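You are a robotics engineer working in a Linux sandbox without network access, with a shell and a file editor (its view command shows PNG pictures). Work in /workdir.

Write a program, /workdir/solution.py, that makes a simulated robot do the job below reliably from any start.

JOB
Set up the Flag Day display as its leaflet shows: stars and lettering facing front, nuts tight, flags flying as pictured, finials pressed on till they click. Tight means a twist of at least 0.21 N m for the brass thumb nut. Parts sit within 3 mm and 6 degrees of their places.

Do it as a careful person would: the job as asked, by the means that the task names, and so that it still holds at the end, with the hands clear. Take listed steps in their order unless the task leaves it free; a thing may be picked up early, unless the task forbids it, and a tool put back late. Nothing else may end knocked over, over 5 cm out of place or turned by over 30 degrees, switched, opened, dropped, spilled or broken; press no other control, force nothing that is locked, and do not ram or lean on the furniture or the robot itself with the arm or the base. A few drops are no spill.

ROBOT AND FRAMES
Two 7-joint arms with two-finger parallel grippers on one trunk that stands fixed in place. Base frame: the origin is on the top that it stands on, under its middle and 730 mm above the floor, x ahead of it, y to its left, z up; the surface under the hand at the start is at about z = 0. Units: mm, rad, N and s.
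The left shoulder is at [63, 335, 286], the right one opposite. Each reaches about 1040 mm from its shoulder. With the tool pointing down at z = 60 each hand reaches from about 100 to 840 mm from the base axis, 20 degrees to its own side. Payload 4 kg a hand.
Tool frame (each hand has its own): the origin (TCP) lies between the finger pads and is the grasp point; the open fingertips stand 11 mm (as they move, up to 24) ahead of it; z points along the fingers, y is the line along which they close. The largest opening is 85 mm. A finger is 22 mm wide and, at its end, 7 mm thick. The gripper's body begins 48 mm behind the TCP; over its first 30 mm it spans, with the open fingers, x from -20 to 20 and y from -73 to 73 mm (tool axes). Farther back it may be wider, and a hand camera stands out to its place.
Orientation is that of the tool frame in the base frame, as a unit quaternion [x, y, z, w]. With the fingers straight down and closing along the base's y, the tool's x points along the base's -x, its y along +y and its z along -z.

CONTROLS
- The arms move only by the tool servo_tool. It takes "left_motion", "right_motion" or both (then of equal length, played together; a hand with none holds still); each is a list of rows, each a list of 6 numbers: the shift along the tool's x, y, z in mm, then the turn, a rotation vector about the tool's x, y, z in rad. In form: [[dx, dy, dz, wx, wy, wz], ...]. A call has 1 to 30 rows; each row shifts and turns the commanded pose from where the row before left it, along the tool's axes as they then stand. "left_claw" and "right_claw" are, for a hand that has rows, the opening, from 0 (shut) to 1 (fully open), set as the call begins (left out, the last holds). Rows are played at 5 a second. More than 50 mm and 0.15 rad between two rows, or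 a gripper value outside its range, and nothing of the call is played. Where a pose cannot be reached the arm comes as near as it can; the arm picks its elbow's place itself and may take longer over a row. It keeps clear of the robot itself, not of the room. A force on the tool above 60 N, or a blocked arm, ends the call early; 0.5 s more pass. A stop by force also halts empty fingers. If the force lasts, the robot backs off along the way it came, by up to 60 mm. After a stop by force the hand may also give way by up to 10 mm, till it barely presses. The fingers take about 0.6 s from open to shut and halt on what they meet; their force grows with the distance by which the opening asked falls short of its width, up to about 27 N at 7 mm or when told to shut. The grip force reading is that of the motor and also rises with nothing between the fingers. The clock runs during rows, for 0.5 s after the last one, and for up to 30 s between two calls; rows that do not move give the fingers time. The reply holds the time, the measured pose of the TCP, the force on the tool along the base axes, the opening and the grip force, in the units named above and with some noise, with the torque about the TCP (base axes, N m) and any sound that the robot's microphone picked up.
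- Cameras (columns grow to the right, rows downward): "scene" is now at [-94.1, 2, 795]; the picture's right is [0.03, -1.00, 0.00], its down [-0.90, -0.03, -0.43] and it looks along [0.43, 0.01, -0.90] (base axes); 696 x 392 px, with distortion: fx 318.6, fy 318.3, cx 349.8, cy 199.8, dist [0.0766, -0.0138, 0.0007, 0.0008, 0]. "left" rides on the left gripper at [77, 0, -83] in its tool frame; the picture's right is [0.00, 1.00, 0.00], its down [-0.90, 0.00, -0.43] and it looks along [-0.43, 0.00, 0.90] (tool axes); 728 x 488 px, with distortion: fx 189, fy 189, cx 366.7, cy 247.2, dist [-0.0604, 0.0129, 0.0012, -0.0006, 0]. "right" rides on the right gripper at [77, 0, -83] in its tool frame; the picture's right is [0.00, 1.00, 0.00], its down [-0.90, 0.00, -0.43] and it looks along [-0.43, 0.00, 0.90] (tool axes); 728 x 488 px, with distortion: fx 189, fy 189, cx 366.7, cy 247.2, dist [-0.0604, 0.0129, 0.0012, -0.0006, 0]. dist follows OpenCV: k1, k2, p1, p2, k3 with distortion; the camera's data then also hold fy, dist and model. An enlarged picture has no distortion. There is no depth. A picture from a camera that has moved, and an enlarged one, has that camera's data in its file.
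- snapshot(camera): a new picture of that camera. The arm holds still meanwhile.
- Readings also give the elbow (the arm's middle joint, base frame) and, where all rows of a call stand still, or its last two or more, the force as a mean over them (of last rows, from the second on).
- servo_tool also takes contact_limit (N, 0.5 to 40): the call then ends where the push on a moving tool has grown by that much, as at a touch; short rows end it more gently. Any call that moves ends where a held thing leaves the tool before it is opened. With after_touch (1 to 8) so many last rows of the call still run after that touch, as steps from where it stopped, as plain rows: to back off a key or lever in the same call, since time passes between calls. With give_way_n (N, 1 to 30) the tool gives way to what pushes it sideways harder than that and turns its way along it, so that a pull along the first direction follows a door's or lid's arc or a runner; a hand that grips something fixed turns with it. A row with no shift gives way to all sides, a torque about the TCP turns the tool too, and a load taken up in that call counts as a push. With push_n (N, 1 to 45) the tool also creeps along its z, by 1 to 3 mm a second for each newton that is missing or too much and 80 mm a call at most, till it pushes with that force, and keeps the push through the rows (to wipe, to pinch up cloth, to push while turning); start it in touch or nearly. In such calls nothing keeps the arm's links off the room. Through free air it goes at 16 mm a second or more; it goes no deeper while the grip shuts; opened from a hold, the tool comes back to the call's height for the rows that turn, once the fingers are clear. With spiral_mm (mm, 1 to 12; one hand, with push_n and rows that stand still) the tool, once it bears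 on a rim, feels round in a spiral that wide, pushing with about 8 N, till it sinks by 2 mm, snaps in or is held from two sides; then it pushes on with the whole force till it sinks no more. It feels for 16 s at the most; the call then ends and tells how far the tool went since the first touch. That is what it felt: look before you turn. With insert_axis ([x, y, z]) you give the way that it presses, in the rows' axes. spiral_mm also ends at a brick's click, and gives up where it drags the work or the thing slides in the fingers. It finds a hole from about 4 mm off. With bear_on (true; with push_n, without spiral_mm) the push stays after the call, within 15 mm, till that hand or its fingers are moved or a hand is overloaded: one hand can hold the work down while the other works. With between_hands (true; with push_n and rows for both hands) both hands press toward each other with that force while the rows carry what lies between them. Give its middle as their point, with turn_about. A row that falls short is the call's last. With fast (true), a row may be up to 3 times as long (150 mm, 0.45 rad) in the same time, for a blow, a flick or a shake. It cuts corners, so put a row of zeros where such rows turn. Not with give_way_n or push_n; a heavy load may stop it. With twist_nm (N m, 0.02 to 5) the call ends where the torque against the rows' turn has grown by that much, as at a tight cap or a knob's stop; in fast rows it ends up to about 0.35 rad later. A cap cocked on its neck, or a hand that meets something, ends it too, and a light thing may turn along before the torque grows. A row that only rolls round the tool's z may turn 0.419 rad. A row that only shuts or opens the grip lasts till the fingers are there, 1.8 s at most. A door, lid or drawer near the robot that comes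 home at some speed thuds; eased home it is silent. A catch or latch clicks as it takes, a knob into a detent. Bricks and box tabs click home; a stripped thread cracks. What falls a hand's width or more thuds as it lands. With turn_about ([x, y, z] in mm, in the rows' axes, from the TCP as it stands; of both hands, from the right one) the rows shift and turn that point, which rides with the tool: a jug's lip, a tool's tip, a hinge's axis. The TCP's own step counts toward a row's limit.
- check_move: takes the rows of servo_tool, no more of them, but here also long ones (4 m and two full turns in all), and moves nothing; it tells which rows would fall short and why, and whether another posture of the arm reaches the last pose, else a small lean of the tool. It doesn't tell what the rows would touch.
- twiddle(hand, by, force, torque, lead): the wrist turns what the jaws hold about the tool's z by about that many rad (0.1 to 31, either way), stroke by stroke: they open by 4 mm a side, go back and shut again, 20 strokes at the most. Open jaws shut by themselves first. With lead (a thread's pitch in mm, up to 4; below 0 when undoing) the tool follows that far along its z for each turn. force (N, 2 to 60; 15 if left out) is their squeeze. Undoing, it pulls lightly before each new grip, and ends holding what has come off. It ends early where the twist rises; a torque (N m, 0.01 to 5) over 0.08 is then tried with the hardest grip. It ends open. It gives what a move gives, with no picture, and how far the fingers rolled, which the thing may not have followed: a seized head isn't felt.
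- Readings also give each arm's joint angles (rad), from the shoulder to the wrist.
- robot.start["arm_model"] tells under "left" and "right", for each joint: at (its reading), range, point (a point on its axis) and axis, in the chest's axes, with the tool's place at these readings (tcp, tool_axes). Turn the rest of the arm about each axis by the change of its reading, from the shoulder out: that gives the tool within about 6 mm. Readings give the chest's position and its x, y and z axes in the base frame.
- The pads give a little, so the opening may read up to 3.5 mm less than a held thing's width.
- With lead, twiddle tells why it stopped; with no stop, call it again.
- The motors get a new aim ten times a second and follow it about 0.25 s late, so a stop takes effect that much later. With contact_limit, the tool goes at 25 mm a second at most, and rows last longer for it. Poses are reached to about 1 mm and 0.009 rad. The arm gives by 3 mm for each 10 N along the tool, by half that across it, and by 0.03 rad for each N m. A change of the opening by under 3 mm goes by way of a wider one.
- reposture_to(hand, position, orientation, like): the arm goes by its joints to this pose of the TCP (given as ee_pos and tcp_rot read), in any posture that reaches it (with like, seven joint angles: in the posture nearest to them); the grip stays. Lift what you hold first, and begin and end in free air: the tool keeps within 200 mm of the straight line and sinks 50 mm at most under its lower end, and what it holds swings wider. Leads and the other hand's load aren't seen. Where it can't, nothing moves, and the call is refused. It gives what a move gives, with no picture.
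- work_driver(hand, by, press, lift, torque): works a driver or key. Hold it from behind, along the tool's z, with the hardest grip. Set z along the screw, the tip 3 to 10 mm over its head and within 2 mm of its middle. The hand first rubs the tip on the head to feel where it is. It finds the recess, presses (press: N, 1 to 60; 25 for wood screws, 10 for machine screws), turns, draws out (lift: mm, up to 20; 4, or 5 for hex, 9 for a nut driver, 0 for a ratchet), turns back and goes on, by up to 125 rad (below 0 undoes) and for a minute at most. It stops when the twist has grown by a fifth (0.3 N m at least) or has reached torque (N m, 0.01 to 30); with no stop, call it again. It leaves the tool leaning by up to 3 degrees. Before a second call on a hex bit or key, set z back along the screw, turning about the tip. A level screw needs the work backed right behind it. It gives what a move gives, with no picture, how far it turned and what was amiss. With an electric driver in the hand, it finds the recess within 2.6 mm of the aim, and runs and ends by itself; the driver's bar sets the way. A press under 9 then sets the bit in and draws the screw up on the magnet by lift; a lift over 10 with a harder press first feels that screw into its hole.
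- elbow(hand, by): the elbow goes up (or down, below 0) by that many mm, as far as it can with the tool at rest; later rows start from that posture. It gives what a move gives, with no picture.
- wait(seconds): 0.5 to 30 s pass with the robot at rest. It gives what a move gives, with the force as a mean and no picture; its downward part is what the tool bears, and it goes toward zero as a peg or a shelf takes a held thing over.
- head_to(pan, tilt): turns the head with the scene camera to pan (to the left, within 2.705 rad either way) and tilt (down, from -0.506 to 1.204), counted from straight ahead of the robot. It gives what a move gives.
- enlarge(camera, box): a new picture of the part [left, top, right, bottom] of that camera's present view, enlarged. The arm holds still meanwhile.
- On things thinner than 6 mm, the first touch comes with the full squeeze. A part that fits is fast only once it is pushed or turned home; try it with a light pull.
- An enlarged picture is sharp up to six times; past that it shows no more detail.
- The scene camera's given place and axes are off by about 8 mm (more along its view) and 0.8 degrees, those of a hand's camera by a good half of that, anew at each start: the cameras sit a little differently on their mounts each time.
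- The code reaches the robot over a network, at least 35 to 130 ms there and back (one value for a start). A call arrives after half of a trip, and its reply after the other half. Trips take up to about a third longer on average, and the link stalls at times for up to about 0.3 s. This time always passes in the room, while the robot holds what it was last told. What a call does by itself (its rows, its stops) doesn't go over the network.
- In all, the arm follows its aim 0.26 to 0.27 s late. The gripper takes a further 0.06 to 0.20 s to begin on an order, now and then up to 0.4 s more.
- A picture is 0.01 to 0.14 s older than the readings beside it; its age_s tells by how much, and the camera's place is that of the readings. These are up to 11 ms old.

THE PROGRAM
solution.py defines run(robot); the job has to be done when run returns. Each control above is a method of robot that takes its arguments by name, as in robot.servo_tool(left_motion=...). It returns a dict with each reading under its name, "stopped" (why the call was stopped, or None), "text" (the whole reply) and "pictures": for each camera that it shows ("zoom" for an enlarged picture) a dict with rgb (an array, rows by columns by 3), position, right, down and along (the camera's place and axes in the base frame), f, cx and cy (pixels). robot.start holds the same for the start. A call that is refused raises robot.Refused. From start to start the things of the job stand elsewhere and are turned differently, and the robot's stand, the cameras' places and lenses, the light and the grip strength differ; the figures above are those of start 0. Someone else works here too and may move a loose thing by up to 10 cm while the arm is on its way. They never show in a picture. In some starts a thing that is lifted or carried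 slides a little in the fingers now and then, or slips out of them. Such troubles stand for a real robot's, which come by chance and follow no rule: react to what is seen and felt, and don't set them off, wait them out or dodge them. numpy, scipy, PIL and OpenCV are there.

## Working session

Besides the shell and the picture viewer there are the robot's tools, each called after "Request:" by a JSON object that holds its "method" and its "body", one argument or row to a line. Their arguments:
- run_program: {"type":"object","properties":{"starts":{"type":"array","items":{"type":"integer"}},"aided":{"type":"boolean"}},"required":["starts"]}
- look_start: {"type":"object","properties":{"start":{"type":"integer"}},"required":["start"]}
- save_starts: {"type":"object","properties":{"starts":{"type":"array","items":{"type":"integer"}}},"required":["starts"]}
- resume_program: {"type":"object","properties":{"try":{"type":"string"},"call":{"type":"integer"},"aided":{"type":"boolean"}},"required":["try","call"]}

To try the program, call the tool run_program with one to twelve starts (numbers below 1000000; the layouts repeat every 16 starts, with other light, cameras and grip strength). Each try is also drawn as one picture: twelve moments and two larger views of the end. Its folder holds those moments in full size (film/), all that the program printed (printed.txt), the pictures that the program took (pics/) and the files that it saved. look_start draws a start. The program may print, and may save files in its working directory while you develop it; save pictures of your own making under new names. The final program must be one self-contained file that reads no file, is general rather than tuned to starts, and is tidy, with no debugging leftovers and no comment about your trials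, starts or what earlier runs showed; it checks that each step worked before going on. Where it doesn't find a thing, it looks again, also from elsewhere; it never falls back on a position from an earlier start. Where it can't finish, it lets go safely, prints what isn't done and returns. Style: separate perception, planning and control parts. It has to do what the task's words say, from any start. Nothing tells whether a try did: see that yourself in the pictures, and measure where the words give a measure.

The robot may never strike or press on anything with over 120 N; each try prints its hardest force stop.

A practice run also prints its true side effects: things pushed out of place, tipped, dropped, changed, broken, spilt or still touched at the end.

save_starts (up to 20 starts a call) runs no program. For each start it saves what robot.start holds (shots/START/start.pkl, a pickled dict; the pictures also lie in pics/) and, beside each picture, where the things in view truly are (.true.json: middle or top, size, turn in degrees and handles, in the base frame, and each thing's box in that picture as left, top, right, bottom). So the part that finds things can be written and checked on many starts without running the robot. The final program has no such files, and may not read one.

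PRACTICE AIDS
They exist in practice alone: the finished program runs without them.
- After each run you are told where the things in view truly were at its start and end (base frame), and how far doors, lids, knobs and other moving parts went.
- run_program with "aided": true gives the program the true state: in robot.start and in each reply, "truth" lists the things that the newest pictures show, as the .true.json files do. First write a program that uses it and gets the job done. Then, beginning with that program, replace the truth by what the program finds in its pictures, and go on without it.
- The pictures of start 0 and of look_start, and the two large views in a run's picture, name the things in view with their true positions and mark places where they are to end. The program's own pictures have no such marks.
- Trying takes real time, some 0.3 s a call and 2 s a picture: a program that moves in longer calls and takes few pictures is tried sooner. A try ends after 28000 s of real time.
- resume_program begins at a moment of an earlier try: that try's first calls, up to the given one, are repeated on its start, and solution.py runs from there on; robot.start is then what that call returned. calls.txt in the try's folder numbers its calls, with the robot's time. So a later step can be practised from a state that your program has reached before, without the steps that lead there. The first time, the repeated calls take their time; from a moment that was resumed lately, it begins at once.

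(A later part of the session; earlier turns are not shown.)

```bash
cd /workdir; wc -l src/*.py; ls runs | tail -15; cat dev/build.sh; cat dev/tail.py | head -120
```

```text
   352 src/a_models.py
   599 src/b_perception.py
   540 src/c_planning.py
   221 src/d_control.py
   725 src/e_job.py
  2437 total
036_start108
037_start104
038_start104
039_start113
039_start114
039_start115
039_start116
039_start117
039_start118
039_start119
039_start120
039_start121
039_start122
039_start123
039_start124
#!/bin/bash
# build.sh [state.pkl [experiment.py]]
cd /workdir; cat src/[a-e]_*.py dev/tail.py > solution.py
[ -n "$1" ] && echo "RESUME = '/workdir/runs/$1'" >> solution.py
[ -n "$2" ] && cat dev/$2 >> solution.py
python3 -m py_compile solution.py && echo built


# ---------------- development only ----------------
import os as _os, pickle as _pickle, time as _time, traceback as _tb, sys as _sys
_LOG = open('log.txt', 'w', buffering=1); _N = [0, 0]; _T0 = _time.time()
def _f(a):
    if isinstance(a, Fit): return 'fit[sup %.2f/%.2f n %d v %s mr %s sd %s]' % (a.support, a.weakest, a.count, np.round(a.values[:3], 2), np.round(a.values[3:6] * 1e3, 1), np.round(a.spread[:3], 2))
    if isinstance(a, np.ndarray) and a.shape == (4, 4): return '<%.2f %.2f %.2f | %.2f %.2f %.2f>' % (*a[:3, 3], *(Rotation.from_matrix(a[:3, :3]).as_euler('xyz') / DEG))
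    if isinstance(a, np.ndarray): return str(np.round(a, 2).tolist())
    if isinstance(a, (float, np.floating)): return '%.2f' % a
    return str(a)
def trace(*a, show=None):
    tag = ''
    if show:
        v, shape, pose = show; im = v.rgb.copy()
        pts, n, h = visible_edges(shape, inverse(v.pose) @ pose, v)
        for u, hh in zip(v.project(carry(pose, pts)), h): cv2.circle(im, (int(u[0] * 16), int(u[1] * 16)), 12, (255, 255, 0) if hh else (0, 255, 0), -1, cv2.LINE_AA, 4)
        _N[1] += 1; tag = ' @o%03d' % _N[1]; cv2.imwrite('o%03d.jpg' % _N[1], im[:, :, ::-1], [1, 90])
    _LOG.write('* ' + ' '.join(_f(x) for x in a) + tag + '\n')
def true_state(job, step):
    t = job.link.readings.get('truth'); key = step.shape.name.split()[0]
    if t:
        for x in (t['things'] if isinstance(t, dict) else t):
            if key in x['name'] and ('flag' in x['name']) == ('flag' in step.shape.name or key == 'plaque') and np.linalg.norm(np.array(x['centre']) - step.goal()[:3, 3]) < 140: _LOG.write('  truth %s\n' % {k: v for k, v in x.items() if k != 'box'})
_SHAPES = {s.name: s for s in [FOOT, PLINTH, ARCH, NUT, FINIAL, LEAFLET, PLAQUE, *FLAGS.values()]}
_SHAPES['in holder'] = PLAQUE_IN_HOLDER; _SHAPES['fallen'] = FALLEN_FINIAL; _JOB = []
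_init = Job.__init__
def _init2(self, robot): _init(self, robot); _JOB[:] = [self]
Job.__init__ = _init2
def _name(s): return s and next(k for k, v in _SHAPES.items() if v is s)
def _state(job):
    P = job.place; steps = [job.foot] + [s for st in job.stages for s in st]; T = P.room.things()
    ix = lambda t: T.index(t) if t in T else None
    return dict(things=[(t.shape.name, t.pose, t.certainty, _name(t.outline)) for t in T], steps={s.name: ix(s.thing) for s in steps},
                room={k: [ix(t) for t in getattr(P.room, k)] for k in ('leaflets', 'loose', 'mounted')},
                stands={'rack' if b is RACK else 'holder': p for b, p in P.room.stands.items()}, searches=P.searches, limit=P.room.right_limit, hand=P.hand.side, wood=P.head.camera.wood,
                hands={s: (h.stated_mount, h.mount, h.calibrated, h.camera.wood, h.load and h.load.name, h.in_hand, h.aim) for s, h in P.hands.items()},
                readings={k: v for k, v in P.link.readings.items() if k != 'pictures'}, start=P.link.robot.first, last=job.last_spot,
                source=job.handling and job.handling.source and job.handling.source.pose)
def checkpoint(place, step=None, **extra):
    _pickle.dump((_state(_JOB[0]), step and step.name, extra), open('state_%d.pkl' % _N[0], 'wb')); _LOG.write('# checkpoint %d\n' % _N[0])
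def _restore(robot, path):
    S, stepname, extra = _pickle.load(open(path, 'rb')); now = robot.start; robot.start = robot.first = S['start']
    job = Job(robot); P = job.place; P.link.readings.update(S['readings']); P.link.readings.update({k: v for k, v in now.items() if k != 'pictures'})
    T = [Thing(_SHAPES[t[0]], t[1], t[2], _SHAPES.get(t[3]) if len(t) > 3 else None) for t in S['things']]; P.room.foot = T[0]
    for k, v in S['room'].items(): setattr(P.room, k, [T[i] for i in v])
    steps = {s.name: s for s in [job.foot] + [s for st in job.stages for s in st]}
    for n, i in S['steps'].items(): steps[n].thing = None if i is None else T[i]
    if isinstance(S['stands'], dict): P.room.stands = {RACK if k == 'rack' else HOLDER: p for k, p in S['stands'].items()}; P.searches = S['searches']
    else: P.room.stands = {k: p @ inverse(k.pose) for p, h in S['stands'][2:] for k in (RACK, HOLDER) if np.allclose(h, k.half)}
    P.room.right_limit = S['limit']; P.hand = P.hands[S['hand']]; P.head.camera.wood = S['wood']; job.last_spot = S.get('last')
    for s, (sm, m, c, w, l, ih, aim) in S['hands'].items():
        h = P.hands[s]; h.aim = aim; h.stated_mount, h.mount, h.calibrated, h.camera.wood, h.load, h.in_hand = sm, m, c, w, l and _SHAPES[l], ih
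    if stepname:
        H = job.handling = Handling(P, steps[stepname]); H.like = extra.get('like'); H.way_out = H.goal()[:3, 2]
        if S.get('source') is not None: H.source = Thing(H.shape, S['source'])
    return job
def _short(l):
    for a, b in (('np.float64', ''), (" hand): the force on the tool changed by as much as was asked; the commanded pose now lies on the row's line, as far along as the tool got", ') TOUCH'), ('stopped=stopped in ', ''), ("'camera': ", ''), ("'contact_limit'", 'lim'), ("'right_claw'", 'claw'), ("'left_claw'", 'claw'), (', ', ' '), ('[0.0 0.0 0.0]', '0')): l = l.replace(a, b)
    return l
class _Spy:
    def __init__(s, r): s.r, s.start, s.first, s.Refused = r, r.start, r.start, r.Refused
    def __getattr__(s, name):
        def call(**k):
            side = k.get('hand') or ('left' if 'left_motion' in k else 'right'); rows = k.get(side + '_motion')
            a = {x: (round(y, 2) if isinstance(y, float) else y) for x, y in k.items() if 'motion' not in x and x not in ('position', 'orientation', 'like', 'hand')}
            try: r = getattr(s.r, name)(**k)
            except s.Refused as e: _LOG.write('REFUSED %s %s %s\n' % (name, k, e)); raise
            _N[0] += 1; line = '%d %s %s' % (_N[0], name[:5], a or '')
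            if rows: line += ' %dr%s' % (len(rows), _f(np.sum(rows, axis=0)[:3]))
            if side + '_ee_pos' in r and name not in ('head_to',):
                line += ' %s t%.0f p%s F%s w%s g%.0f' % (side[0], r['clock'], r[side + '_ee_pos'], r[side + '_force'], r[side + '_gripper_width'], r[side + '_grasp_force'])
                if 'like' in k: line += ' dq%.2f' % np.abs(np.array(k['like']) - r[side + '_joint angles']).max()
                known = tuple(x + ':' for x in r)
                line += ' ' + ' | '.join(l for l in r['text'].split('\n') if l.strip() and not l.startswith(known))
                line += ''.join(' %s=%s' % (x, r[x]) for x in r if r[x] is not None and 'joints allow' not in x and not x.startswith('stopped in') and x not in ('text', 'pictures', 'clock', 'truth') and not x.startswith(('left_', 'right_', 'chest', 'head ')))
            _LOG.write(_short(line) + '\n'); return r
        return call
_look = Hand.look
def _keep(self, *a, **k):
    v = _look(self, *a, **k)
    _pickle.dump(dict(png=cv2.imencode('.png', v.rgb)[1], pose=v.pose, f=v.f, centre=v.centre, wood=v.wood, tool=v.tool, opening=self.opening, in_hand=self.in_hand,
                      screens=[(type(b).__name__, b.pose, b.half) for b in v.screens]), open('v%d.pkl' % _N[0], 'wb')); return v
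Hand.look = _keep
_fetch = Handling.fetch; DROP = {}
def _fetch_and_drop(self, plan):
    _fetch(self, plan)
    if 'truth' in self.place.link.robot.first and self.step.name in DROP:
        up, tip = DROP.pop(self.step.name); h = self.hand; trace('TEST DROP', up, tip)
        h.glide(shift(z=up) @ h.aim @ turn(tip * Y)); h.play([STILL] * 2, self.step.width + 6); h.squeeze()
    if 'truth' in self.place.link.robot.first and self.step.name in SHIFT:
        dx, dy, a = SHIFT.pop(self.step.name); trace('TEST SHIFT', self.room.foot.pose); self.room.move_foot(shift(dx, dy) @ self.room.foot.pose @ turn(a * Z))
SHIFT = {}; DROPS = {}
Handling.fetch = _fetch_and_drop
_run = run
def run(robot):
    spy = _Spy(robot)
    t = robot.start.get('truth')
    for x in ((t['things'] if isinstance(t, dict) else t) if t else []):
        for k, v in DROPS.items():
            if 'foot' in x['name'] and np.linalg.norm(np.array(x['centre'][:2]) - k) < 4: DROP.update(v)
    try:
        if RESUME:
            _N[0] = int(RESUME.split('_')[-1][:-4]); experiment(_restore(spy, RESUME))
        else: _run(spy)
    except Exception: _LOG.write(_tb.format_exc()); print(_tb.format_exc()[-600:])
    _LOG.write('END real %.0f s\n' % (_time.time() - _T0))
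def experiment(job):
    if job.handling: H = job.handling; H.measure_grip(); H.insert(); H.let_go(); H.inspect(); job.handling = None
    job.do_all()
RESUME = None
```

```bash
cd /workdir; cat src/e_job.py
```

```text
# ======================================================================================
# The job
# ======================================================================================

def around(pose, points, margin):
    """The points as the pose carries them, spread out by the margin."""
    return np.vstack([carry(pose, points) + margin * way for way in np.vstack([np.eye(3), -np.eye(3)])])


def square(centre, half, top=0.0):
    return block((centre[0] - half, centre[0] + half), (centre[1] - half, centre[1] + half), (0, top))


class Workplace:
    """The robot at its table: gets the hands about and keeps what is known of the room up to date."""

    def __init__(self, robot):
        self.link = Link(robot)
        self.head, self.hands = Head(self.link), {side: Hand(self.link, side) for side in ("left", "right")}
        self.hand = None        # the hand that is at work; the other one is parked
        self.searches = 0       # how often a part has gone missing
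        columns = [hand.arm.boxes(hand.posture)[0] for hand in self.hands.values()]
        self.room = Room(columns, min(-430.0, self.hands["right"].rightmost() - 12))

    # ---- Getting about ----

    def obstacles(self, hand=None):
        other = next(other for other in self.hands.values() if other is not (hand or self.hand))
        return self.room.boxes() + other.arm.boxes(other.posture)

    def travel(self, goal, posture):
        self.hand.travel(goal, posture, self.obstacles())

    def park(self, hand):
        if np.abs(hand.posture - hand.arm.parked)[:6].max() > 0.1:
            hand.travel(hand.arm.forward(hand.arm.parked[None])[0][0], hand.arm.parked, self.obstacles(hand))

    def take_over(self, side):
        """Brings that hand into play."""
        if self.hand is not self.hands[side]:
            if self.hand:
                self.park(self.hand)
            self.hand = self.hands[side]
        if not self.hand.calibrated:
            self.calibrate()

    def go_to_view(self, target, span, **wishes):
        if not self.hand.load:
            self.hand.set_fingers(FULL_OPENING)
        tool, posture, cost = best_viewpoint(self.hand.arm, target, span, self.hand.bulk(), self.obstacles(), **wishes)
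        if not np.isfinite(cost):
            raise Setback("no place to look from")
        self.travel(tool, posture)

    # ---- Looking ----

    def look(self, points, screens=()):
        """A view from the working hand that knows what stands in the way."""
        fixed = TRUNK + [leaflet.boxes()[0] for leaflet in self.room.leaflets] + self.room.columns
        return self.hand.look(points, fixed + list(screens))

    def find_foot(self):
        """Finds the foot and the leaflets with the head's camera."""
        for pan in (-0.15, 0.3, -0.6):
            view = self.head.look(pan)
            leaflets = [Thing(LEAFLET, pose) for pose in find_leaflets(view)]
            view.screens = TRUNK + [box for hand in self.hands.values() for box in hand.arm.boxes(hand.posture)]
            view.screens += [leaflet.boxes()[0] for leaflet in leaflets]
            fits = [fit for _, fit in find_on_table(view, [FOOT], lambda point: 100 < point[0] < 650)]
            if fits and leaflets:
                self.room.foot, self.room.leaflets = Thing(FOOT, max(fits, key=lambda fit: fit.count).pose), leaflets
                return
        raise Setback("the foot is not in sight")

    def calibrate(self):
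        """Measures where the hand's camera really sits, and where the foot is, from views around the foot."""
        hand, foot, views = self.hand, self.room.foot, []
        span = max([260] + [box.corners()[:, 2].max() + 170 for box in boxes_of(self.room.mounted)])
        for offset, azimuth in ((0, -90), (-75, 180), (75, 180), (0, 90)):
            self.go_to_view(foot.pose[:3, 3] + offset * Y, span, azimuth=azimuth * DEG)
            if hand.camera.wood is None:
                hand.look()
            views.append(self.look(around(foot.pose, FOOT.points, 30), boxes_of(self.room.mounted)))
        guesses = [fit.pose for view in views[1:3] for _, fit in find_on_table(view, [FOOT])] if not self.room.mounted else []
        guess = min(guesses, key=lambda pose: distance(pose, foot.pose), default=foot.pose)
        fit, mount = fit_mount(views, hand.mount, guess)
        for view in views:
            view.pose = view.tool @ mount
        pose = face_by_holes(FOOT, views, fit.pose) if not self.room.mounted else fit.pose
        if not fit.holds(0.6) or pose is None:
            raise Setback("the foot is not clear in the pictures")
        fit, hand.mount = fit_mount(views, mount, pose)
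        trace("calibrated", fit.pose, fit)
        hand.calibrated = True
        self.room.move_foot(fit.pose)

    def refind_display(self):
        """Looks from two sides whether the foot, with what is mounted on it, has been moved, and where to."""
        def refined(pose):
            for view, screens in zip(views, fixed):
                view.screens = screens + [box.moved(pose @ inverse(foot.pose)) for box in boxes_of(self.room.mounted)]
            return fit_on_table(FOOT, views, pose, 6)

        foot, views = self.room.foot, []
        span, asides = (320, (-0.7, 0.7)) if self.hand.load in (PLINTH, ARCH) else (400, (0.0,))    # these block the view ahead
        for azimuth in (-90, 90):
            self.go_to_view(foot.pose[:3, 3], span, azimuth=azimuth * DEG, asides=asides)
            views.append(self.look(square(foot.pose[:3, 3], 230), self.hand.load_boxes()))
        fixed, top = [view.screens for view in views], [foot, *self.room.mounted[:2]][-1]
        raised = replace(top.shape, rests=[shift(z=top.pose[2, 3])])
        found = [fit.pose for view in views for _, fit in find_on_table(view, [raised], lambda point: np.linalg.norm(point - top.pose[:3, 3]) < 170)]
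        found = [min((pose, pose @ turn(np.pi * Z)), key=lambda option: angle_between(option, top.pose)) for pose in found]
        fit = max((refined(pose @ inverse(top.pose) @ foot.pose) for pose in [top.pose] + found), key=lambda option: option.score)
        trace("display", inverse(foot.pose) @ fit.pose, fit, show=(views[0], FOOT, fit.pose))
        if fit.holds(0.7) and np.linalg.norm(carry(fit.pose, FOOT.points) - carry(foot.pose, FOOT.points), axis=1).max() > 2:
            self.room.move_foot(fit.pose)

    def on_free_table(self, point):
        behind = any(y > 0 and abs(x) < LEAFLET_HALF for x, y, _ in (carry(inverse(leaflet.pose), point) for leaflet in self.room.leaflets))
        near = 30 < point[0] < 720 and point[1] < self.room.foot.pose[1, 3] + 500
        return near and not behind and self.room.foot.boxes()[0].gaps(point) > 5

    def note(self, outline, fit, view):
        """Enters a loose part that was seen, or sharpens what is known of it."""
        shape, pose = PART_OF.get(outline, outline), fit.pose
        if shape is ARCH:
            pose = face_by_holes(ARCH, [view], pose)
        if outline is PLAQUE_IN_HOLDER:
            pose = face_by_lettering([view], pose) if fit.holds(0.85, 0.6) and fit.count > 22 else None
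        same = [thing for thing in self.room.known(shape) if np.linalg.norm(thing.middle() - Thing(shape, fit.pose).middle()) < 16]
        certainty = fit.score - 100 * (outline is FALLEN_FINIAL)     # from afar, one that stands can look as if it lay
        if pose is not None and all(thing.certainty < certainty for thing in same):
            self.room.loose = [thing for thing in self.room.loose if thing not in same] + [Thing(shape, pose, certainty, outline)]
            if shape is PLAQUE:
                self.room.stands[HOLDER] = self.room.known(PLAQUE)[0].pose @ shift(z=-HOLDER_FLOOR)

    def scan(self, centre, azimuth=None):
        """Looks at the table around that spot and notes the loose parts on it."""
        self.go_to_view(centre * (1, 1, 0), 330, azimuth=azimuth)
        view = self.look(square(centre, 170), boxes_of(self.room.mounted))
        for outlines in ([PLINTH], [ARCH], [NUT, FINIAL] + [FALLEN_FINIAL] * (self.searches > 0), [PLAQUE_IN_HOLDER]):
            if self.room.missing(PART_OF.get(outlines[-1], outlines[-1]), self.room.mounted):
                for outline, fit in find_on_table(view, outlines, self.on_free_table):
                    trace("seen", outline.name, fit.pose, fit)
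                    self.note(outline, fit, view)

    def scan_rack(self):
        centre, views = self.room.foot.pose[:3, 3] - 270 * Y, []
        for dx in (90, -90):
            self.go_to_view(centre + (dx, 110, 100), 300, azimuth=-90 * DEG)
            views.append(self.look(square(centre, 190, 190), boxes_of(self.room.mounted)))
        rack = find_rack(views, np.arange(60, 620, 2.0), np.arange(centre[1] - 220, centre[1] + 150, 2.0))
        if len(filled_slots(views, rack)) < 3:      # too few staffs to tell where the rack stands
            rack = self.room.stands.get(RACK)
        if rack is None:
            raise Setback("the rack of flags is not in sight")
        slots = filled_slots(views, rack)
        trace("rack", rack, slots)
        self.room.loose = [thing for thing in self.room.loose if thing.shape not in FLAGS.values()]
        self.room.loose += [Thing(FLAGS[RACK_ORDER[k]], rack @ rack_slot(k)) for k in slots]
        self.room.stands[RACK] = rack
        beyond = RACK.moved(rack).corners()[:, 1].min() - BANNER_LENGTH
        edge = find_table_edge(views, np.arange(beyond - 250, beyond, 2.0))
        trace("edge", edge, beyond)
        self.room.right_limit = min(self.room.right_limit, beyond - 30 if edge is None else edge + 5)

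    def search(self, shapes, near, most=None):
        """Scans the table from that spot outwards, and from two sides, till all parts of these shapes are known."""
        foot = self.room.foot.pose[:3, 3]
        spots = [np.array([x, foot[1] + dy, 0.0]) for x, dy in product((190, 420), (-220, -20, 180, 380))]
        spots = [near] + sorted(spots, key=lambda spot: np.linalg.norm(spot - near))
        for azimuth, spot in list(product((2.0 * self.searches or None, 2.0 * self.searches + np.pi / 2), spots))[:most]:
            if any(self.room.missing(shape, self.room.things()) for shape in shapes):
                with suppress(Setback):
                    self.scan(spot, azimuth)

    def survey(self):
        for hand in self.hands.values():
            self.park(hand)
        self.find_foot()
        with suppress(Setback):     # its camera is best measured while the foot is bare
            self.take_over("left")
        self.take_over("right")
        foot = self.room.foot.pose[:3, 3]
        for dx, dy in ((110, 0), (-130, 0), (-40, 250)):
            self.scan(foot + (dx, dy, 0))
        self.scan_rack()
        self.search((PLINTH, ARCH, NUT, PLAQUE, FINIAL), foot + (-100, 100, 0), most=6)
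        for thing in self.room.things():
            trace(thing.shape.name, thing.pose, thing.certainty)

    def look_again(self, shape, near):
        """Looks for a missing part: near that spot, and everywhere if there is no other one to go on with."""
        self.searches += 1
        if shape in FLAGS.values():
            self.scan_rack()
        else:
            self.search([shape], near, most=2 if self.room.known(shape) else None)

    def sight_flag(self, step, finial=None):
        """Where the flag of that step really is and how its banner flies; None if it, or the finial on it, is not there."""
        flag = Thing(step.shape, sagged(step.goal(), SOCKET_DEPTH / 2))
        banner, normal = flag.boxes()[1], self.room.foot.pose[:3, 1]
        top = carry(flag.pose @ finial_seat(flag.shape.colour), FINIAL.points)
        screens = boxes_of(thing for thing in self.room.mounted if thing not in (step.thing, finial))
        for attempt in range(3):
            if attempt or not self.hand.sees(np.vstack([banner.corners(), top]), normal):
                azimuth = (None, 90 * DEG, -90 * DEG)[attempt]
                self.go_to_view(banner.pose[:3, 3], 190 + 40 * attempt, azimuth=azimuth, across=normal, asides=(0.0, -0.8, 0.8))
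            view = self.look(np.vstack([around(flag.pose, flag.shape.points, 15), around(np.eye(4), top, 8), banner.corners()]), screens)
            fits = fit_crowned_staff(flag.shape, view, flag.pose) if finial else [fit_mounted_staff(flag.shape, view, flag.pose)]
            pose, agreement = find_banner(flag.shape, view, fits[0].pose)
            trace("flag", *fits, inverse(flag.pose) @ pose, agreement, show=(view, flag.shape, fits[0].pose))
            if all(fit.holds(0.4) for fit in fits) and agreement > 0.45:
                return pose
        return None


class Handling:
    """Takes one part, in the working hand, from where it lies to the seat of its step."""

    def __init__(self, place, step):
        self.place, self.room, self.hand = place, place.room, place.hand
        self.step, self.shape = step, step.shape
        self.like = np.eye(4)       # how the part is to be turned in its seat, among the turns that are alike
        self.correction = np.eye(4)     # takes the seat to where the hand's camera sees it
        self.source = None          # the part as it lay
        self.grip = None            # the grip that was tried on it
        self.taken_at = None        # the tool's pose when it took the part
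        self.way_out = Z            # the way the hand came in

    def goal(self):
        return self.correction @ self.step.goal() @ self.like

    def offset(self):
        """Where the held part is, in the frame of its seat."""
        return inverse(self.goal()) @ self.hand.held

    def tool_for(self, offset):
        return self.goal() @ offset @ inverse(self.hand.in_hand)

    # ---- Taking and letting go ----

    def fetch(self, plan):
        hand, thing, grip = self.hand, plan.thing, plan.grip.tool
        hand.set_fingers(self.step.width + self.step.play)
        self.place.travel(plan.pick.hover, plan.pick.posture)
        self.room.loose.remove(thing)
        view = hand.look(around(thing.pose, self.shape.points, 12), boxes_of([self.room.foot] + self.room.mounted) + self.room.stand_boxes())
        if self.shape in FLAGS.values() and upright(thing.pose):
            view.screens += thing.boxes()[1:]
            fit, needed = fit_staff(self.shape, view, plan.pick.part, -150, 0.008), 0.55
        else:
            fit, needed = fit_on_table(thing.outline or self.shape, [view], plan.pick.part, 8), 0.62
        trace("pick", self.step.name, plan.pick.part, fit, show=(view, self.shape, fit.pose))
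        if not fit.holds(needed) or distance(fit.pose, thing.pose) > 8:
            raise Setback(f"the part for the {self.step.name} is not where it was")
        goal, self.way_out = fit.pose @ grip, unit(plan.pick.hover[:3, 3] - (plan.pick.part @ grip)[:3, 3])
        self.grip = plan.grip
        hand.feel_towards(goal, 6.0)
        if distance(hand.tool, goal) > 4:
            raise Setback(f"the fingers met something on their way to the part for the {self.step.name}")
< truncated lines 265-422 >
...n(0.55 * beat) * Z)
                   for x, y, beat in zip(*sways, beats)]
        self.hand.play(rows_through([self.hand.aim] + [self.tool_for(offset) for offset in offsets]))

    def slide_home(self):
        hand, leeway = self.hand, 9.0 if self.shape in FLAGS.values() else 2.5       # a staff may have slid in the fingers unseen
        for attempt in range(8):
            if attempt:
                self.stir()
                trace("stirred", self.offset())
            if self.offset()[2, 3] > 6:
                hand.feel_towards(self.tool_for(shift(z=3)), 6.0, 2.5)
            touched = hand.press_towards(self.tool_for(shift(z=min(self.offset()[2, 3], 0) - 6)), 4.0 + 0.7 * attempt)
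            trace("home", self.offset())
            if touched and self.offset()[2, 3] < (leeway if attempt > 1 else 2.5):
                return
            if self.offset()[2, 3] < -8:
                break
        raise Setback(f"the {self.step.name} does not come home")

    def slot_in(self):
        """Sets the plaque in with its held end first, and draws that end against the end of the slot."""
        hand, end = self.hand, np.sign(inverse(self.hand.in_hand)[0, 3]) * X

        def slanted(inset, height, angle):
            return frame((PLAQUE_HALF - inset) * end + height * Z) @ turn(angle * np.cross(Z, end)) @ frame(-PLAQUE_HALF * end)

        self.enter(slanted(6, 0, 6 * DEG), 4.0)
        for height, angle, force in ((5, 6 * DEG, 4.0), (1, 0.0, 4.0), (-3, 0.0, 6.0)):
            inset = PLAQUE_HALF - carry(inverse(self.goal()) @ hand.aim @ hand.in_hand, PLAQUE_HALF * end) @ end
            hand.feel_towards(self.tool_for(slanted(inset + 0.5, height, angle)), force, 1.0)
            touched = hand.press_towards(frame((inset + 5) * self.goal()[:3, :3] @ end) @ hand.aim, 2.5)
            trace("drawn", self.offset())
        if not touched or self.offset()[2, 3] > 6:
            raise Setback(f"the {self.step.name} does not settle in its slot")

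    def press_on(self):
        """Presses the finial on till it clicks: as it is held, and if it slides in the fingers, on its point."""
        hand, clicks = self.hand, self.place.link.clicks
        for depth, force in ((5.5, 11.0), (9.0, 14.0)):
            touched = hand.press_towards(self.tool_for(shift(z=-depth)), force)
            trace("pressed", force, self.offset())
            if self.place.link.clicks > clicks:
                return
        if self.offset()[2, 3] > 2 or not touched:
            raise Setback(f"the {self.step.name} does not go onto the staff")
        hand.set_fingers(self.step.width + 5)
        hand.load = None
        for force in (16.0, 26.0):
            tips, over = hand.aim @ shift(z=fingertip(4)), self.goal() @ shift(z=FINIAL_HEIGHT + 12)
            hand.glide(frame(over[:3, 3] - tips[:3, 3]) @ hand.aim, 10.0)
            hand.set_fingers(4.0)
            hand.press_towards(frame(-26 * self.way_out) @ hand.aim, force)
            if self.place.link.clicks > clicks:
                return hand.move_by(12 * self.way_out)
        raise Setback(f"the {self.step.name} does not click")

    def screw_down(self):
        """Turns the nut, which is held on the start of its thread, stroke by stroke till it is tight."""
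        hand, width, goal, lead = self.hand, self.step.width, self.goal(), THREAD_PITCH / (2 * np.pi)
        back, forth = free_roll(hand.arm, hand.posture, hand_balls(width + 9) + (0, 0, -3, 0), self.place.obstacles())
        trace("roll", back, forth)
        if forth - back < 0.7:
            raise Setback(f"no room to turn the {self.step.name}")
        first = [self.tool_for(shift(z=THREAD_LENGTH - 0.5 - lead * roll) @ turn(-roll * Z))
                 for roll in np.arange(0, min(forth, 3.0) + 0.01, 0.13)]
        hand.play(rows_through([hand.aim] + first))
        turned = roll = 0.13 * (len(first) - 1)
        hand.load, seated = None, False
        for _ in range(int(75 / (forth - back)) + 3):
            height = 0.0 if seated else max(THREAD_LENGTH - lead * turned, 0.0)
            start = goal @ shift(z=height) @ turn(-back * Z) @ grip_at(2.3, 0, 0, 0, width).tool
            there = hand.aim @ turn((back - roll) * Z)
            hand.play([STILL] * 2 + rolling_rows(back - roll) + rows_between(there, start, 5.0), width + 8)
            if seated:
                hand.squeeze()
                twists = []
                for _ in range(int(min(2.4, forth - back) / 0.15)):
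                    hand.play(rolling_rows(0.15), 0.0)
                    twists.append(-hand.reading("torque") @ hand.tool[:3, 2])
                trace("twists", np.array(twists))
                if max(twists) > TIGHT:
                    return
                roll, seated = back + 0.15 * len(twists), False
            else:
                reply = hand.play([STILL] * 3 + rolling_rows(forth - back, min(height, lead * (forth - back))), 0.0, twist_nm=0.16)
                roll = back + (-heading(inverse(goal @ turn(-back * Z)) @ hand.tool @ TOOL_DOWN) + 0.3) % (2 * np.pi) - 0.3
                turned, seated = turned + roll - back, bool(reply["stopped"])
                trace("stroke", turned, hand.posture, hand.reading("elbow"))
                if not hand.holds(width):
                    raise Setback(f"the {self.step.name} is not on its stud")
        raise Setback(f"the {self.step.name} does not get tight")

    def insert(self):
        if self.shape is PLAQUE:
            self.slot_in()
        elif self.shape is NUT:
            self.touch_off()
            self.enter(np.eye(4), 1.3)
            self.screw_down()
        elif self.shape is FINIAL:
            self.enter(np.eye(4), 3.0, rounds=(2, 2, 3))
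            self.press_on()
        else:
            self.enter(np.eye(4), 6.0)
            self.slide_home()

    def turn_flag(self, plan, angle):
        """Turns a flag in its socket by its finial."""
        hand, finial = self.hand, plan.pick.part
        self.way_out = finial[:3, 2]
        hand.set_fingers(self.step.width + self.step.play)
        self.place.travel(plan.pick.hover, plan.pick.posture)
        if not hand.feel_towards(finial @ plan.grip.tool, 3.0)["stopped"]:
            hand.squeeze()
        if hand.holds(self.step.width):
            hand.glide(finial @ turn(angle * Z) @ plan.grip.tool, 1.0)
        self.let_go()

    def back_out(self):
        """Draws the held part out of its seat, if it is in or near it."""
        x, y, height = self.offset()[:3, 3]
        if np.hypot(x, y) < 25 and -30 < height < self.step.entry + 15:
            self.hand.feel_towards(frame((self.step.entry + 20 - height) * self.way_out) @ self.hand.aim, 10.0)

    def seat(self):
        for attempt in range(4):
            try:
                if attempt == 2:
                    self.place.refind_display()
                self.hover(self.goal() if attempt else None)
                checkpoint(self.place, step=self.step, like=self.like)
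                return self.insert()
            except Setback as setback:
                trace("setback while seating:", setback)
                if not self.hand.load or not self.hand.holds(self.step.width):
                    raise
                self.back_out()
        raise Setback(f"the {self.step.name} cannot be seated")

    def inspect(self):
        """Checks that the part sits in its place, and enters it as mounted; or else, if it is there at all, as loose."""
        goal = self.step.goal() @ self.like
        if self.shape in FLAGS.values():
            self.step.thing = Thing(self.shape, sagged(goal, SOCKET_DEPTH / 2))
            self.room.mounted.append(self.step.thing)
            try:
                pose = self.place.sight_flag(self.step)
            finally:
                self.room.mounted.pop()
                self.step.thing = None
        elif self.shape is FINIAL:
            pose = goal
        else:
            screens = boxes_of(thing for thing in [self.room.foot] + self.room.mounted if self.shape is not PLINTH)
            view = self.place.look(around(goal, self.shape.points, 12), screens)
            fit = locate_seated(self.shape, view, goal)
            trace("inspect", self.step.name, goal, fit, show=(view, self.shape, fit.pose))
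            pose = fit.pose if fit.holds(0.3) else None
        true_state(self.place, self.step)
        if pose is None:
            raise Setback(f"the {self.step.name} is not seen in its place")
        askew = (inverse(goal) @ pose)[2, 3] > 2.8 or goal[:3, 2] @ pose[:3, 2] < np.cos(4.5 * DEG)
        if askew and self.shape is not NUT and not self.step.retaken:
            trace("MISPLACED", inverse(goal) @ pose)
            self.step.retaken = True
            self.room.loose.append(Thing(self.shape, pose, np.inf))
            raise Setback(f"the {self.step.name} sits askew")
        if self.shape in FLAGS.values():
            goal = sagged(goal, SOCKET_DEPTH / 2) @ turn(heading(inverse(goal) @ pose) * Z)
        self.step.thing = Thing(self.shape, goal)
        self.room.mounted.append(self.step.thing)

    def break_off(self):
        """After a setback: frees the hand, and returns the spot near which the part should be."""
        hand = self.hand
        if self.grip:
            self.grip.cost += 0.15      # so that another one gets its turn
        if hand.load and hand.holds(self.step.width):
            try:
                self.put_back()
            except Setback as setback:
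                trace("not put back:", setback)
                hand.feel_towards(shift(z=45) @ hand.aim, 10.0)
                self.set_down()
        else:
            if hand.load and np.linalg.norm((hand.held - self.source.pose)[:2, 3]) < 25:
                self.room.loose.append(self.source)     # it has most likely fallen back
            hand.load = None
            hand.set_fingers(max(self.step.width, hand.opening) + 5)
            hand.feel_towards(frame(40 * self.way_out) @ hand.aim, 10.0)
        return hand.tool[:3, 3] * (1, 1, 0)


class Job:
    """Goes through the leaflet's steps, and tries again after setbacks."""
    SETBACKS = 6        # in a row

    def __init__(self, robot):
        self.place = Workplace(robot)
        self.arms = [hand.arm for hand in self.place.hands.values()]
        self.foot, self.stages = leaflet_steps()
        self.handling = None
        self.last_spot = None       # where a part was last missed

    def persist(self, action):
        for remaining in reversed(range(self.SETBACKS)):
            try:
                return action()
            except Setback as setback:
                trace("SETBACK", setback)
                if self.handling:
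                    handling, self.handling = self.handling, None
                    self.last_spot = handling.break_off()
                if not remaining:
                    raise

    def do_one_of(self, steps):
        place, room, shape = self.place, self.place.room, steps[0].shape
        checkpoint(place)
        if room.missing(shape, room.things()) and (self.last_spot is not None or not room.known(shape)):
            place.look_again(shape, room.foot.pose[:3, 3] if self.last_spot is None else self.last_spot)
        self.last_spot = None
        if not room.known(shape):
            raise DeadEnd(f"no part for the {steps[0].name} is to be found")
        things = room.known(shape)[:len(steps)]
        plan = plan_stage(self.arms, self.tolls(), steps, things, room)
        if plan is None:
            return self.stand_up(steps[0], things)
        trace("plan", plan.step.name, plan.arm.side, plan.cost, plan.grip.tool)
        place.take_over(plan.arm.side)
        self.handling = Handling(place, plan.step)
        self.handling.fetch(plan)
        self.handling.seat()
        self.handling.let_go()
        self.handling.inspect()
        self.handling = None

    def stand_up(self, step, things):
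        """Moves a part that cannot be seated from where it lies to where it stands free."""
        place = self.place
        plan = plan_stage(self.arms, self.tolls(), [step.towards(home) for home in place.room.homes(step.shape)], things, place.room)
        if plan is None:
            place.room.loose = [thing for thing in place.room.loose if thing not in things]
            raise Setback(f"the part for the {step.name} cannot be got at")
        trace("plan", "standing " + plan.step.name, plan.arm.side, plan.cost, plan.grip.tool)
        place.take_over(plan.arm.side)
        self.handling = Handling(place, step)
        self.handling.fetch(plan)
        self.handling.source, self.handling.taken_at = Thing(step.shape, plan.step.seat, np.inf), None
        self.handling.put_back()
        self.handling = None
        raise Setback(f"the part for the {step.name} had to be moved first")

    def do_all(self):
        if self.foot.thing is None:
            self.persist(self.place.survey)
            self.foot.thing = self.place.room.foot
        for steps in self.stages:
            while todo := [step for step in steps if step.thing is None]:
                self.persist(lambda: self.do_one_of(todo))
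        checkpoint(self.place)
        for tolerance in STRAIGHT:
            if not any([self.persist(lambda: self.straighten(finial, tolerance)) for finial in self.stages[-1]]):
                return
        raise Setback("the flags do not stay straight")

    def straighten(self, finial, tolerance):
        """Looks how the flag under that finial flies and, if need be, turns it. Returns whether it had to."""
        place, flag = self.place, finial.base
        pose = place.sight_flag(flag, finial.thing)
        if pose is None:
            raise Setback(f"the {flag.name} is not seen with its finial")
        flag.thing.pose = pose
        finial.thing.pose, twist = finial.goal(), flag.twist()
        trace("twist", flag.name, twist / DEG)
        true_state(place, flag)
        if abs(twist) < tolerance:
            return False
        plan = plan_regrip(self.arms, self.tolls(), finial, place.room)
        place.take_over(plan.arm.side)
        self.handling = Handling(place, finial)
        self.handling.turn_flag(plan, -twist)
        self.handling, flag.thing.pose = None, pose @ turn(-twist * Z)
        return True

    def tolls(self):
        """What it costs to bring each hand into play."""
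        return {side: 0.0 if hand is self.place.hand else 0.25 if hand.calibrated else 0.5 for side, hand in self.place.hands.items()}

    def undone(self):
        return [step.name for steps in self.stages for step in steps if step.thing is None]


def run(robot):
    job = Job(robot)
    try:
        job.do_all()
    except (Setback, DeadEnd) as reason:
        trace('STOPPED', reason)
        print(f"Stopped, because {reason}. Not done: {', '.join(job.undone()) or 'the last check'}.")
    if job.place.hand and not job.place.hand.load:
        with suppress(Setback):
            job.place.park(job.place.hand)
```

```bash
cd /workdir; sed -n 262,425p src/e_job.py
```

```text
        hand.feel_towards(goal, 6.0)
        if distance(hand.tool, goal) > 4:
            raise Setback(f"the fingers met something on their way to the part for the {self.step.name}")
        hand.squeeze()
        if not hand.holds(self.step.width):
            raise Setback(f"the fingers missed the part for the {self.step.name}")
        self.source, self.taken_at = replace(thing, pose=fit.pose), hand.tool
        hand.load, hand.in_hand = self.shape, frame((inverse(hand.tool) @ goal)[:3, 3] * (1, 0, 1)) @ inverse(grip)
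        hand.move_by(self.source.way_out(), 10.0)

    def let_go(self):
        self.hand.set_fingers(max(self.step.width, self.hand.opening) + 5)
        self.hand.load = None
        self.hand.move_by(HOVER * self.way_out)

    def put_back(self):
        """Sets the held part down where it was taken from."""
        back = Handling(self.place, self.step.towards(self.source.pose))
        back.hover()
        if back.step.entry > 1:
            back.enter(np.eye(4), 4.0)
        self.hand.feel_towards(back.tool_for(shift(z=-8)), 4.0, 1.5)
        back.let_go()
        self.room.loose.append(replace(self.source, pose=back.goal()))

    def set_down(self):
        """Lowers the part, as it is held, onto a free spot of the table."""
        hand, bulk = self.hand, self.hand.bulk()
        lowest = (carry(hand.tool, bulk[:, :3])[:, 2] - bulk[:, 3]).min()
        tools = np.array([shift(*(spot - hand.held[:3, 3])[:2], 30 - lowest) @ hand.tool for spot in self.room.free_spots()])
        costs, postures = rate(hand.arm, tools[:, None], bulk, self.place.obstacles())
        if not np.isfinite(costs.min()):
            raise DeadEnd(f"there is no room to set the {self.step.name} down")
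        self.place.travel(tools[costs.argmin()], postures[costs.argmin()])
        hand.feel_towards(shift(z=-45) @ hand.aim, 3.0, 2.0)
        self.way_out = Z
        self.let_go()

    # ---- Measuring ----

    def sight_held_staff(self, pads):
        """Finds the held flag's staff in a close picture of its lower end; if that is not where it was, in a wide one first."""
        def locate(in_hand, margin, swing):
            view = self.place.look(around(hand.tool @ in_hand, np.outer((0, 90), Z), margin), screens)
            fit = locate_held_staff(self.shape, view, view.tool @ in_hand, pads, swing)
            trace("staff", inverse(view.tool @ hand.in_hand) @ fit.pose, fit, show=(view, self.shape, fit.pose))
            return view, fit

        hand = self.hand
        screens = boxes_of(self.room.mounted) + [Box.spanning((-12, 12), (-6, 6), (-20, 24)).moved(hand.tool)]
        view, fit = locate(hand.in_hand, 26, 35.0)
        if not fit.holds(0.73, 0.33):
            wide, rough = locate(hand.in_hand, 75, 110.0)
            if distance(rough.pose, fit.pose) > 5:
                other = locate(inverse(wide.tool) @ rough.pose, 26, 8.0)
                return max((view, fit), other, key=lambda option: option[1].support + option[1].weakest)
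        return view, fit

    def measure_grip(self, slide=2.0):
        """Measures how the part sits in the fingers; slide is how far it may have slid along its own z.
        Returns how far that is from what was thought."""
        hand, shape, before = self.hand, self.shape, self.hand.held
        if not hand.holds(self.step.width):
            raise Setback(f"the {self.step.name} slipped out of the fingers")
        pads = carry(hand.tool, (fingertip(self.step.width) - 8) * Z)
        if shape in FLAGS.values():
            view, fit = self.sight_held_staff(pads)
        else:
            view = self.place.look(around(before, shape.points, 12), boxes_of(self.room.mounted))
            fit = locate_held(shape, view, view.tool @ hand.in_hand, pads, slide)
        trace("in hand", inverse(view.tool @ hand.in_hand) @ fit.pose, fit, show=(view, shape, fit.pose))
        if fit.holds(0.5):
            hand.in_hand = inverse(view.tool) @ fit.pose
        return np.linalg.norm(carry(hand.held, shape.points) - carry(before, shape.points), axis=1).max()

    def measure_base(self):
        """Measures the part that this one goes on, in the same pose of the hand. Returns whether it is plainly in its place."""
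        if not self.step.base:
            return True
        base, seat = self.step.base.thing, self.step.goal()
        screens = self.hand.load_boxes()
        screens += boxes_of(thing for thing in self.room.mounted if thing is not base and (base.shape is FOOT or thing.shape is not PLINTH))
        if base.shape in FLAGS.values():
            view = self.place.look(carry(seat, block((-25, 25), (-25, 25), (-60, 30))), screens + base.boxes()[1:])
            fit, play = fit_staff(base.shape, view, base.pose, SOCKET_DEPTH / 2, 0.003), 11.0
        else:
            view = self.place.look(around(base.pose, base.shape.points, 10), screens)
            fit, play = fit_pose(base.shape, [view], base.pose, base.pose, (1, 1, 0, 0, 0, 0.01), 4), 2.2
        trace("base", (inverse(seat) @ fit.pose @ inverse(base.pose) @ seat)[:3, 3], fit, show=(view, base.shape, fit.pose))
        near = distance(fit.pose @ inverse(base.pose) @ seat, seat) < play
        self.correction = fit.pose @ inverse(base.pose) if near and fit.holds(0.5) else np.eye(4)
        return near and fit.holds(0.65)

    def hover(self, tried=None):
        """Brings the held part over its seat, and measures both there."""
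        doubted = False
        for _ in range(5):
            reach = plan_hover(self.hand.arm, self.step, inverse(self.hand.in_hand), self.place.obstacles(), tried)
            self.like, self.way_out = inverse(self.step.goal()) @ reach.part, self.step.goal()[:3, 2]
            self.place.travel(reach.hover, reach.posture)
            moved = self.measure_grip()
            if self.taken_at is not None and self.shape in FLAGS.values() and moved < 4:
                self.source.pose = self.taken_at @ self.hand.in_hand
            self.taken_at = None
            if moved > 7:
                continue
            if self.measure_base() or doubted:
                return
            self.place.refind_display()
            doubted = True
        raise Setback(f"the {self.step.name} cannot be brought over its seat")

    # ---- Seating ----

    def enter(self, stance, depth, rounds=(2, 8, 14)):
        """Feels the held part, in that pose relative to its seat, into the seat's mouth and that much deeper.
        rounds tells how many spots are tried from one measuring to the next."""
        hand, mouth = self.hand, self.step.entry

        def tool_at(height):
            return self.tool_for(stance @ shift(*search.aim, height))

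        for number, pecks in enumerate(rounds):
            if number:
                hand.move_by(18 * self.way_out)
                self.measure_grip(0.4)
                self.measure_base()
            search = HoleSearch()
            hand.feel_towards(tool_at(mouth + 3), 4.0)
            for peck in range(pecks):
                top = tool_at((inverse(stance) @ self.offset())[2, 3] + 1.5 * (peck > 0))
                rows = rows_between(hand.aim, top, 3.0) + [STILL] + rows_between(top, tool_at(mouth - depth - 2.5), 0.8)
                hand.play(rows[:29] + [STILL], contact_limit=3.0)
                *spot, height = (inverse(stance) @ self.offset())[:3, 3]
                trace("enter", search.aim, inverse(stance) @ self.offset())
                if not hand.holds(self.step.width):
                    raise Setback(f"the {self.step.name} slipped out of the fingers")
                if height < mouth - depth:
                    hand.in_hand = hand.in_hand @ shift(*-(spot + search.aim) / 2)
                    return
                search.missed_at(np.array(spot))
            if abs(mouth - height) > 0.9:
                hand.in_hand = hand.in_hand @ shift(z=mouth - height)
        raise Setback(f"the {self.step.name} does not go in")

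    def touch_off(self):
        """Touches the top of the stud beside the nut's bore, which tells how far the nut stands out of the fingers."""
        hand, mouth, beside = self.hand, self.step.entry, frame(4 * self.hand.tool[:3, 1])
        hand.feel_towards(beside @ self.tool_for(shift(z=mouth + 4)), 3.0)
        if not hand.press_towards(beside @ self.tool_for(shift(z=mouth - 6)), 2.5):
            raise Setback(f"the stud for the {self.step.name} is not felt")
        trace("touch off", self.offset())
        hand.in_hand = hand.in_hand @ shift(z=mouth - self.offset()[2, 3])
        hand.move_by(4 * self.way_out)
        self.measure_grip(0.1)

    def stir(self):
        """Moves a part that has caught on a stud's shoulder to and fro, in ever other directions, while it bears on it."""
        height, beats = self.offset()[2, 3], np.arange(1, 29)
        sways = 1.3 * np.sin(beats * np.pi / 4) * np.array([np.cos(0.13 * beats), np.sin(0.13 * beats)])
        offsets = [shift(x, y, height - min(0.4 * beat, 1.5 + 0.04 * beat)) @ turn(0.005 * np.sin(0.55 * beat) * Z)
                   for x, y, beat in zip(*sways, beats)]
        self.hand.play(rows_through([self.hand.aim] + [self.tool_for(offset) for offset in offsets]))
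```

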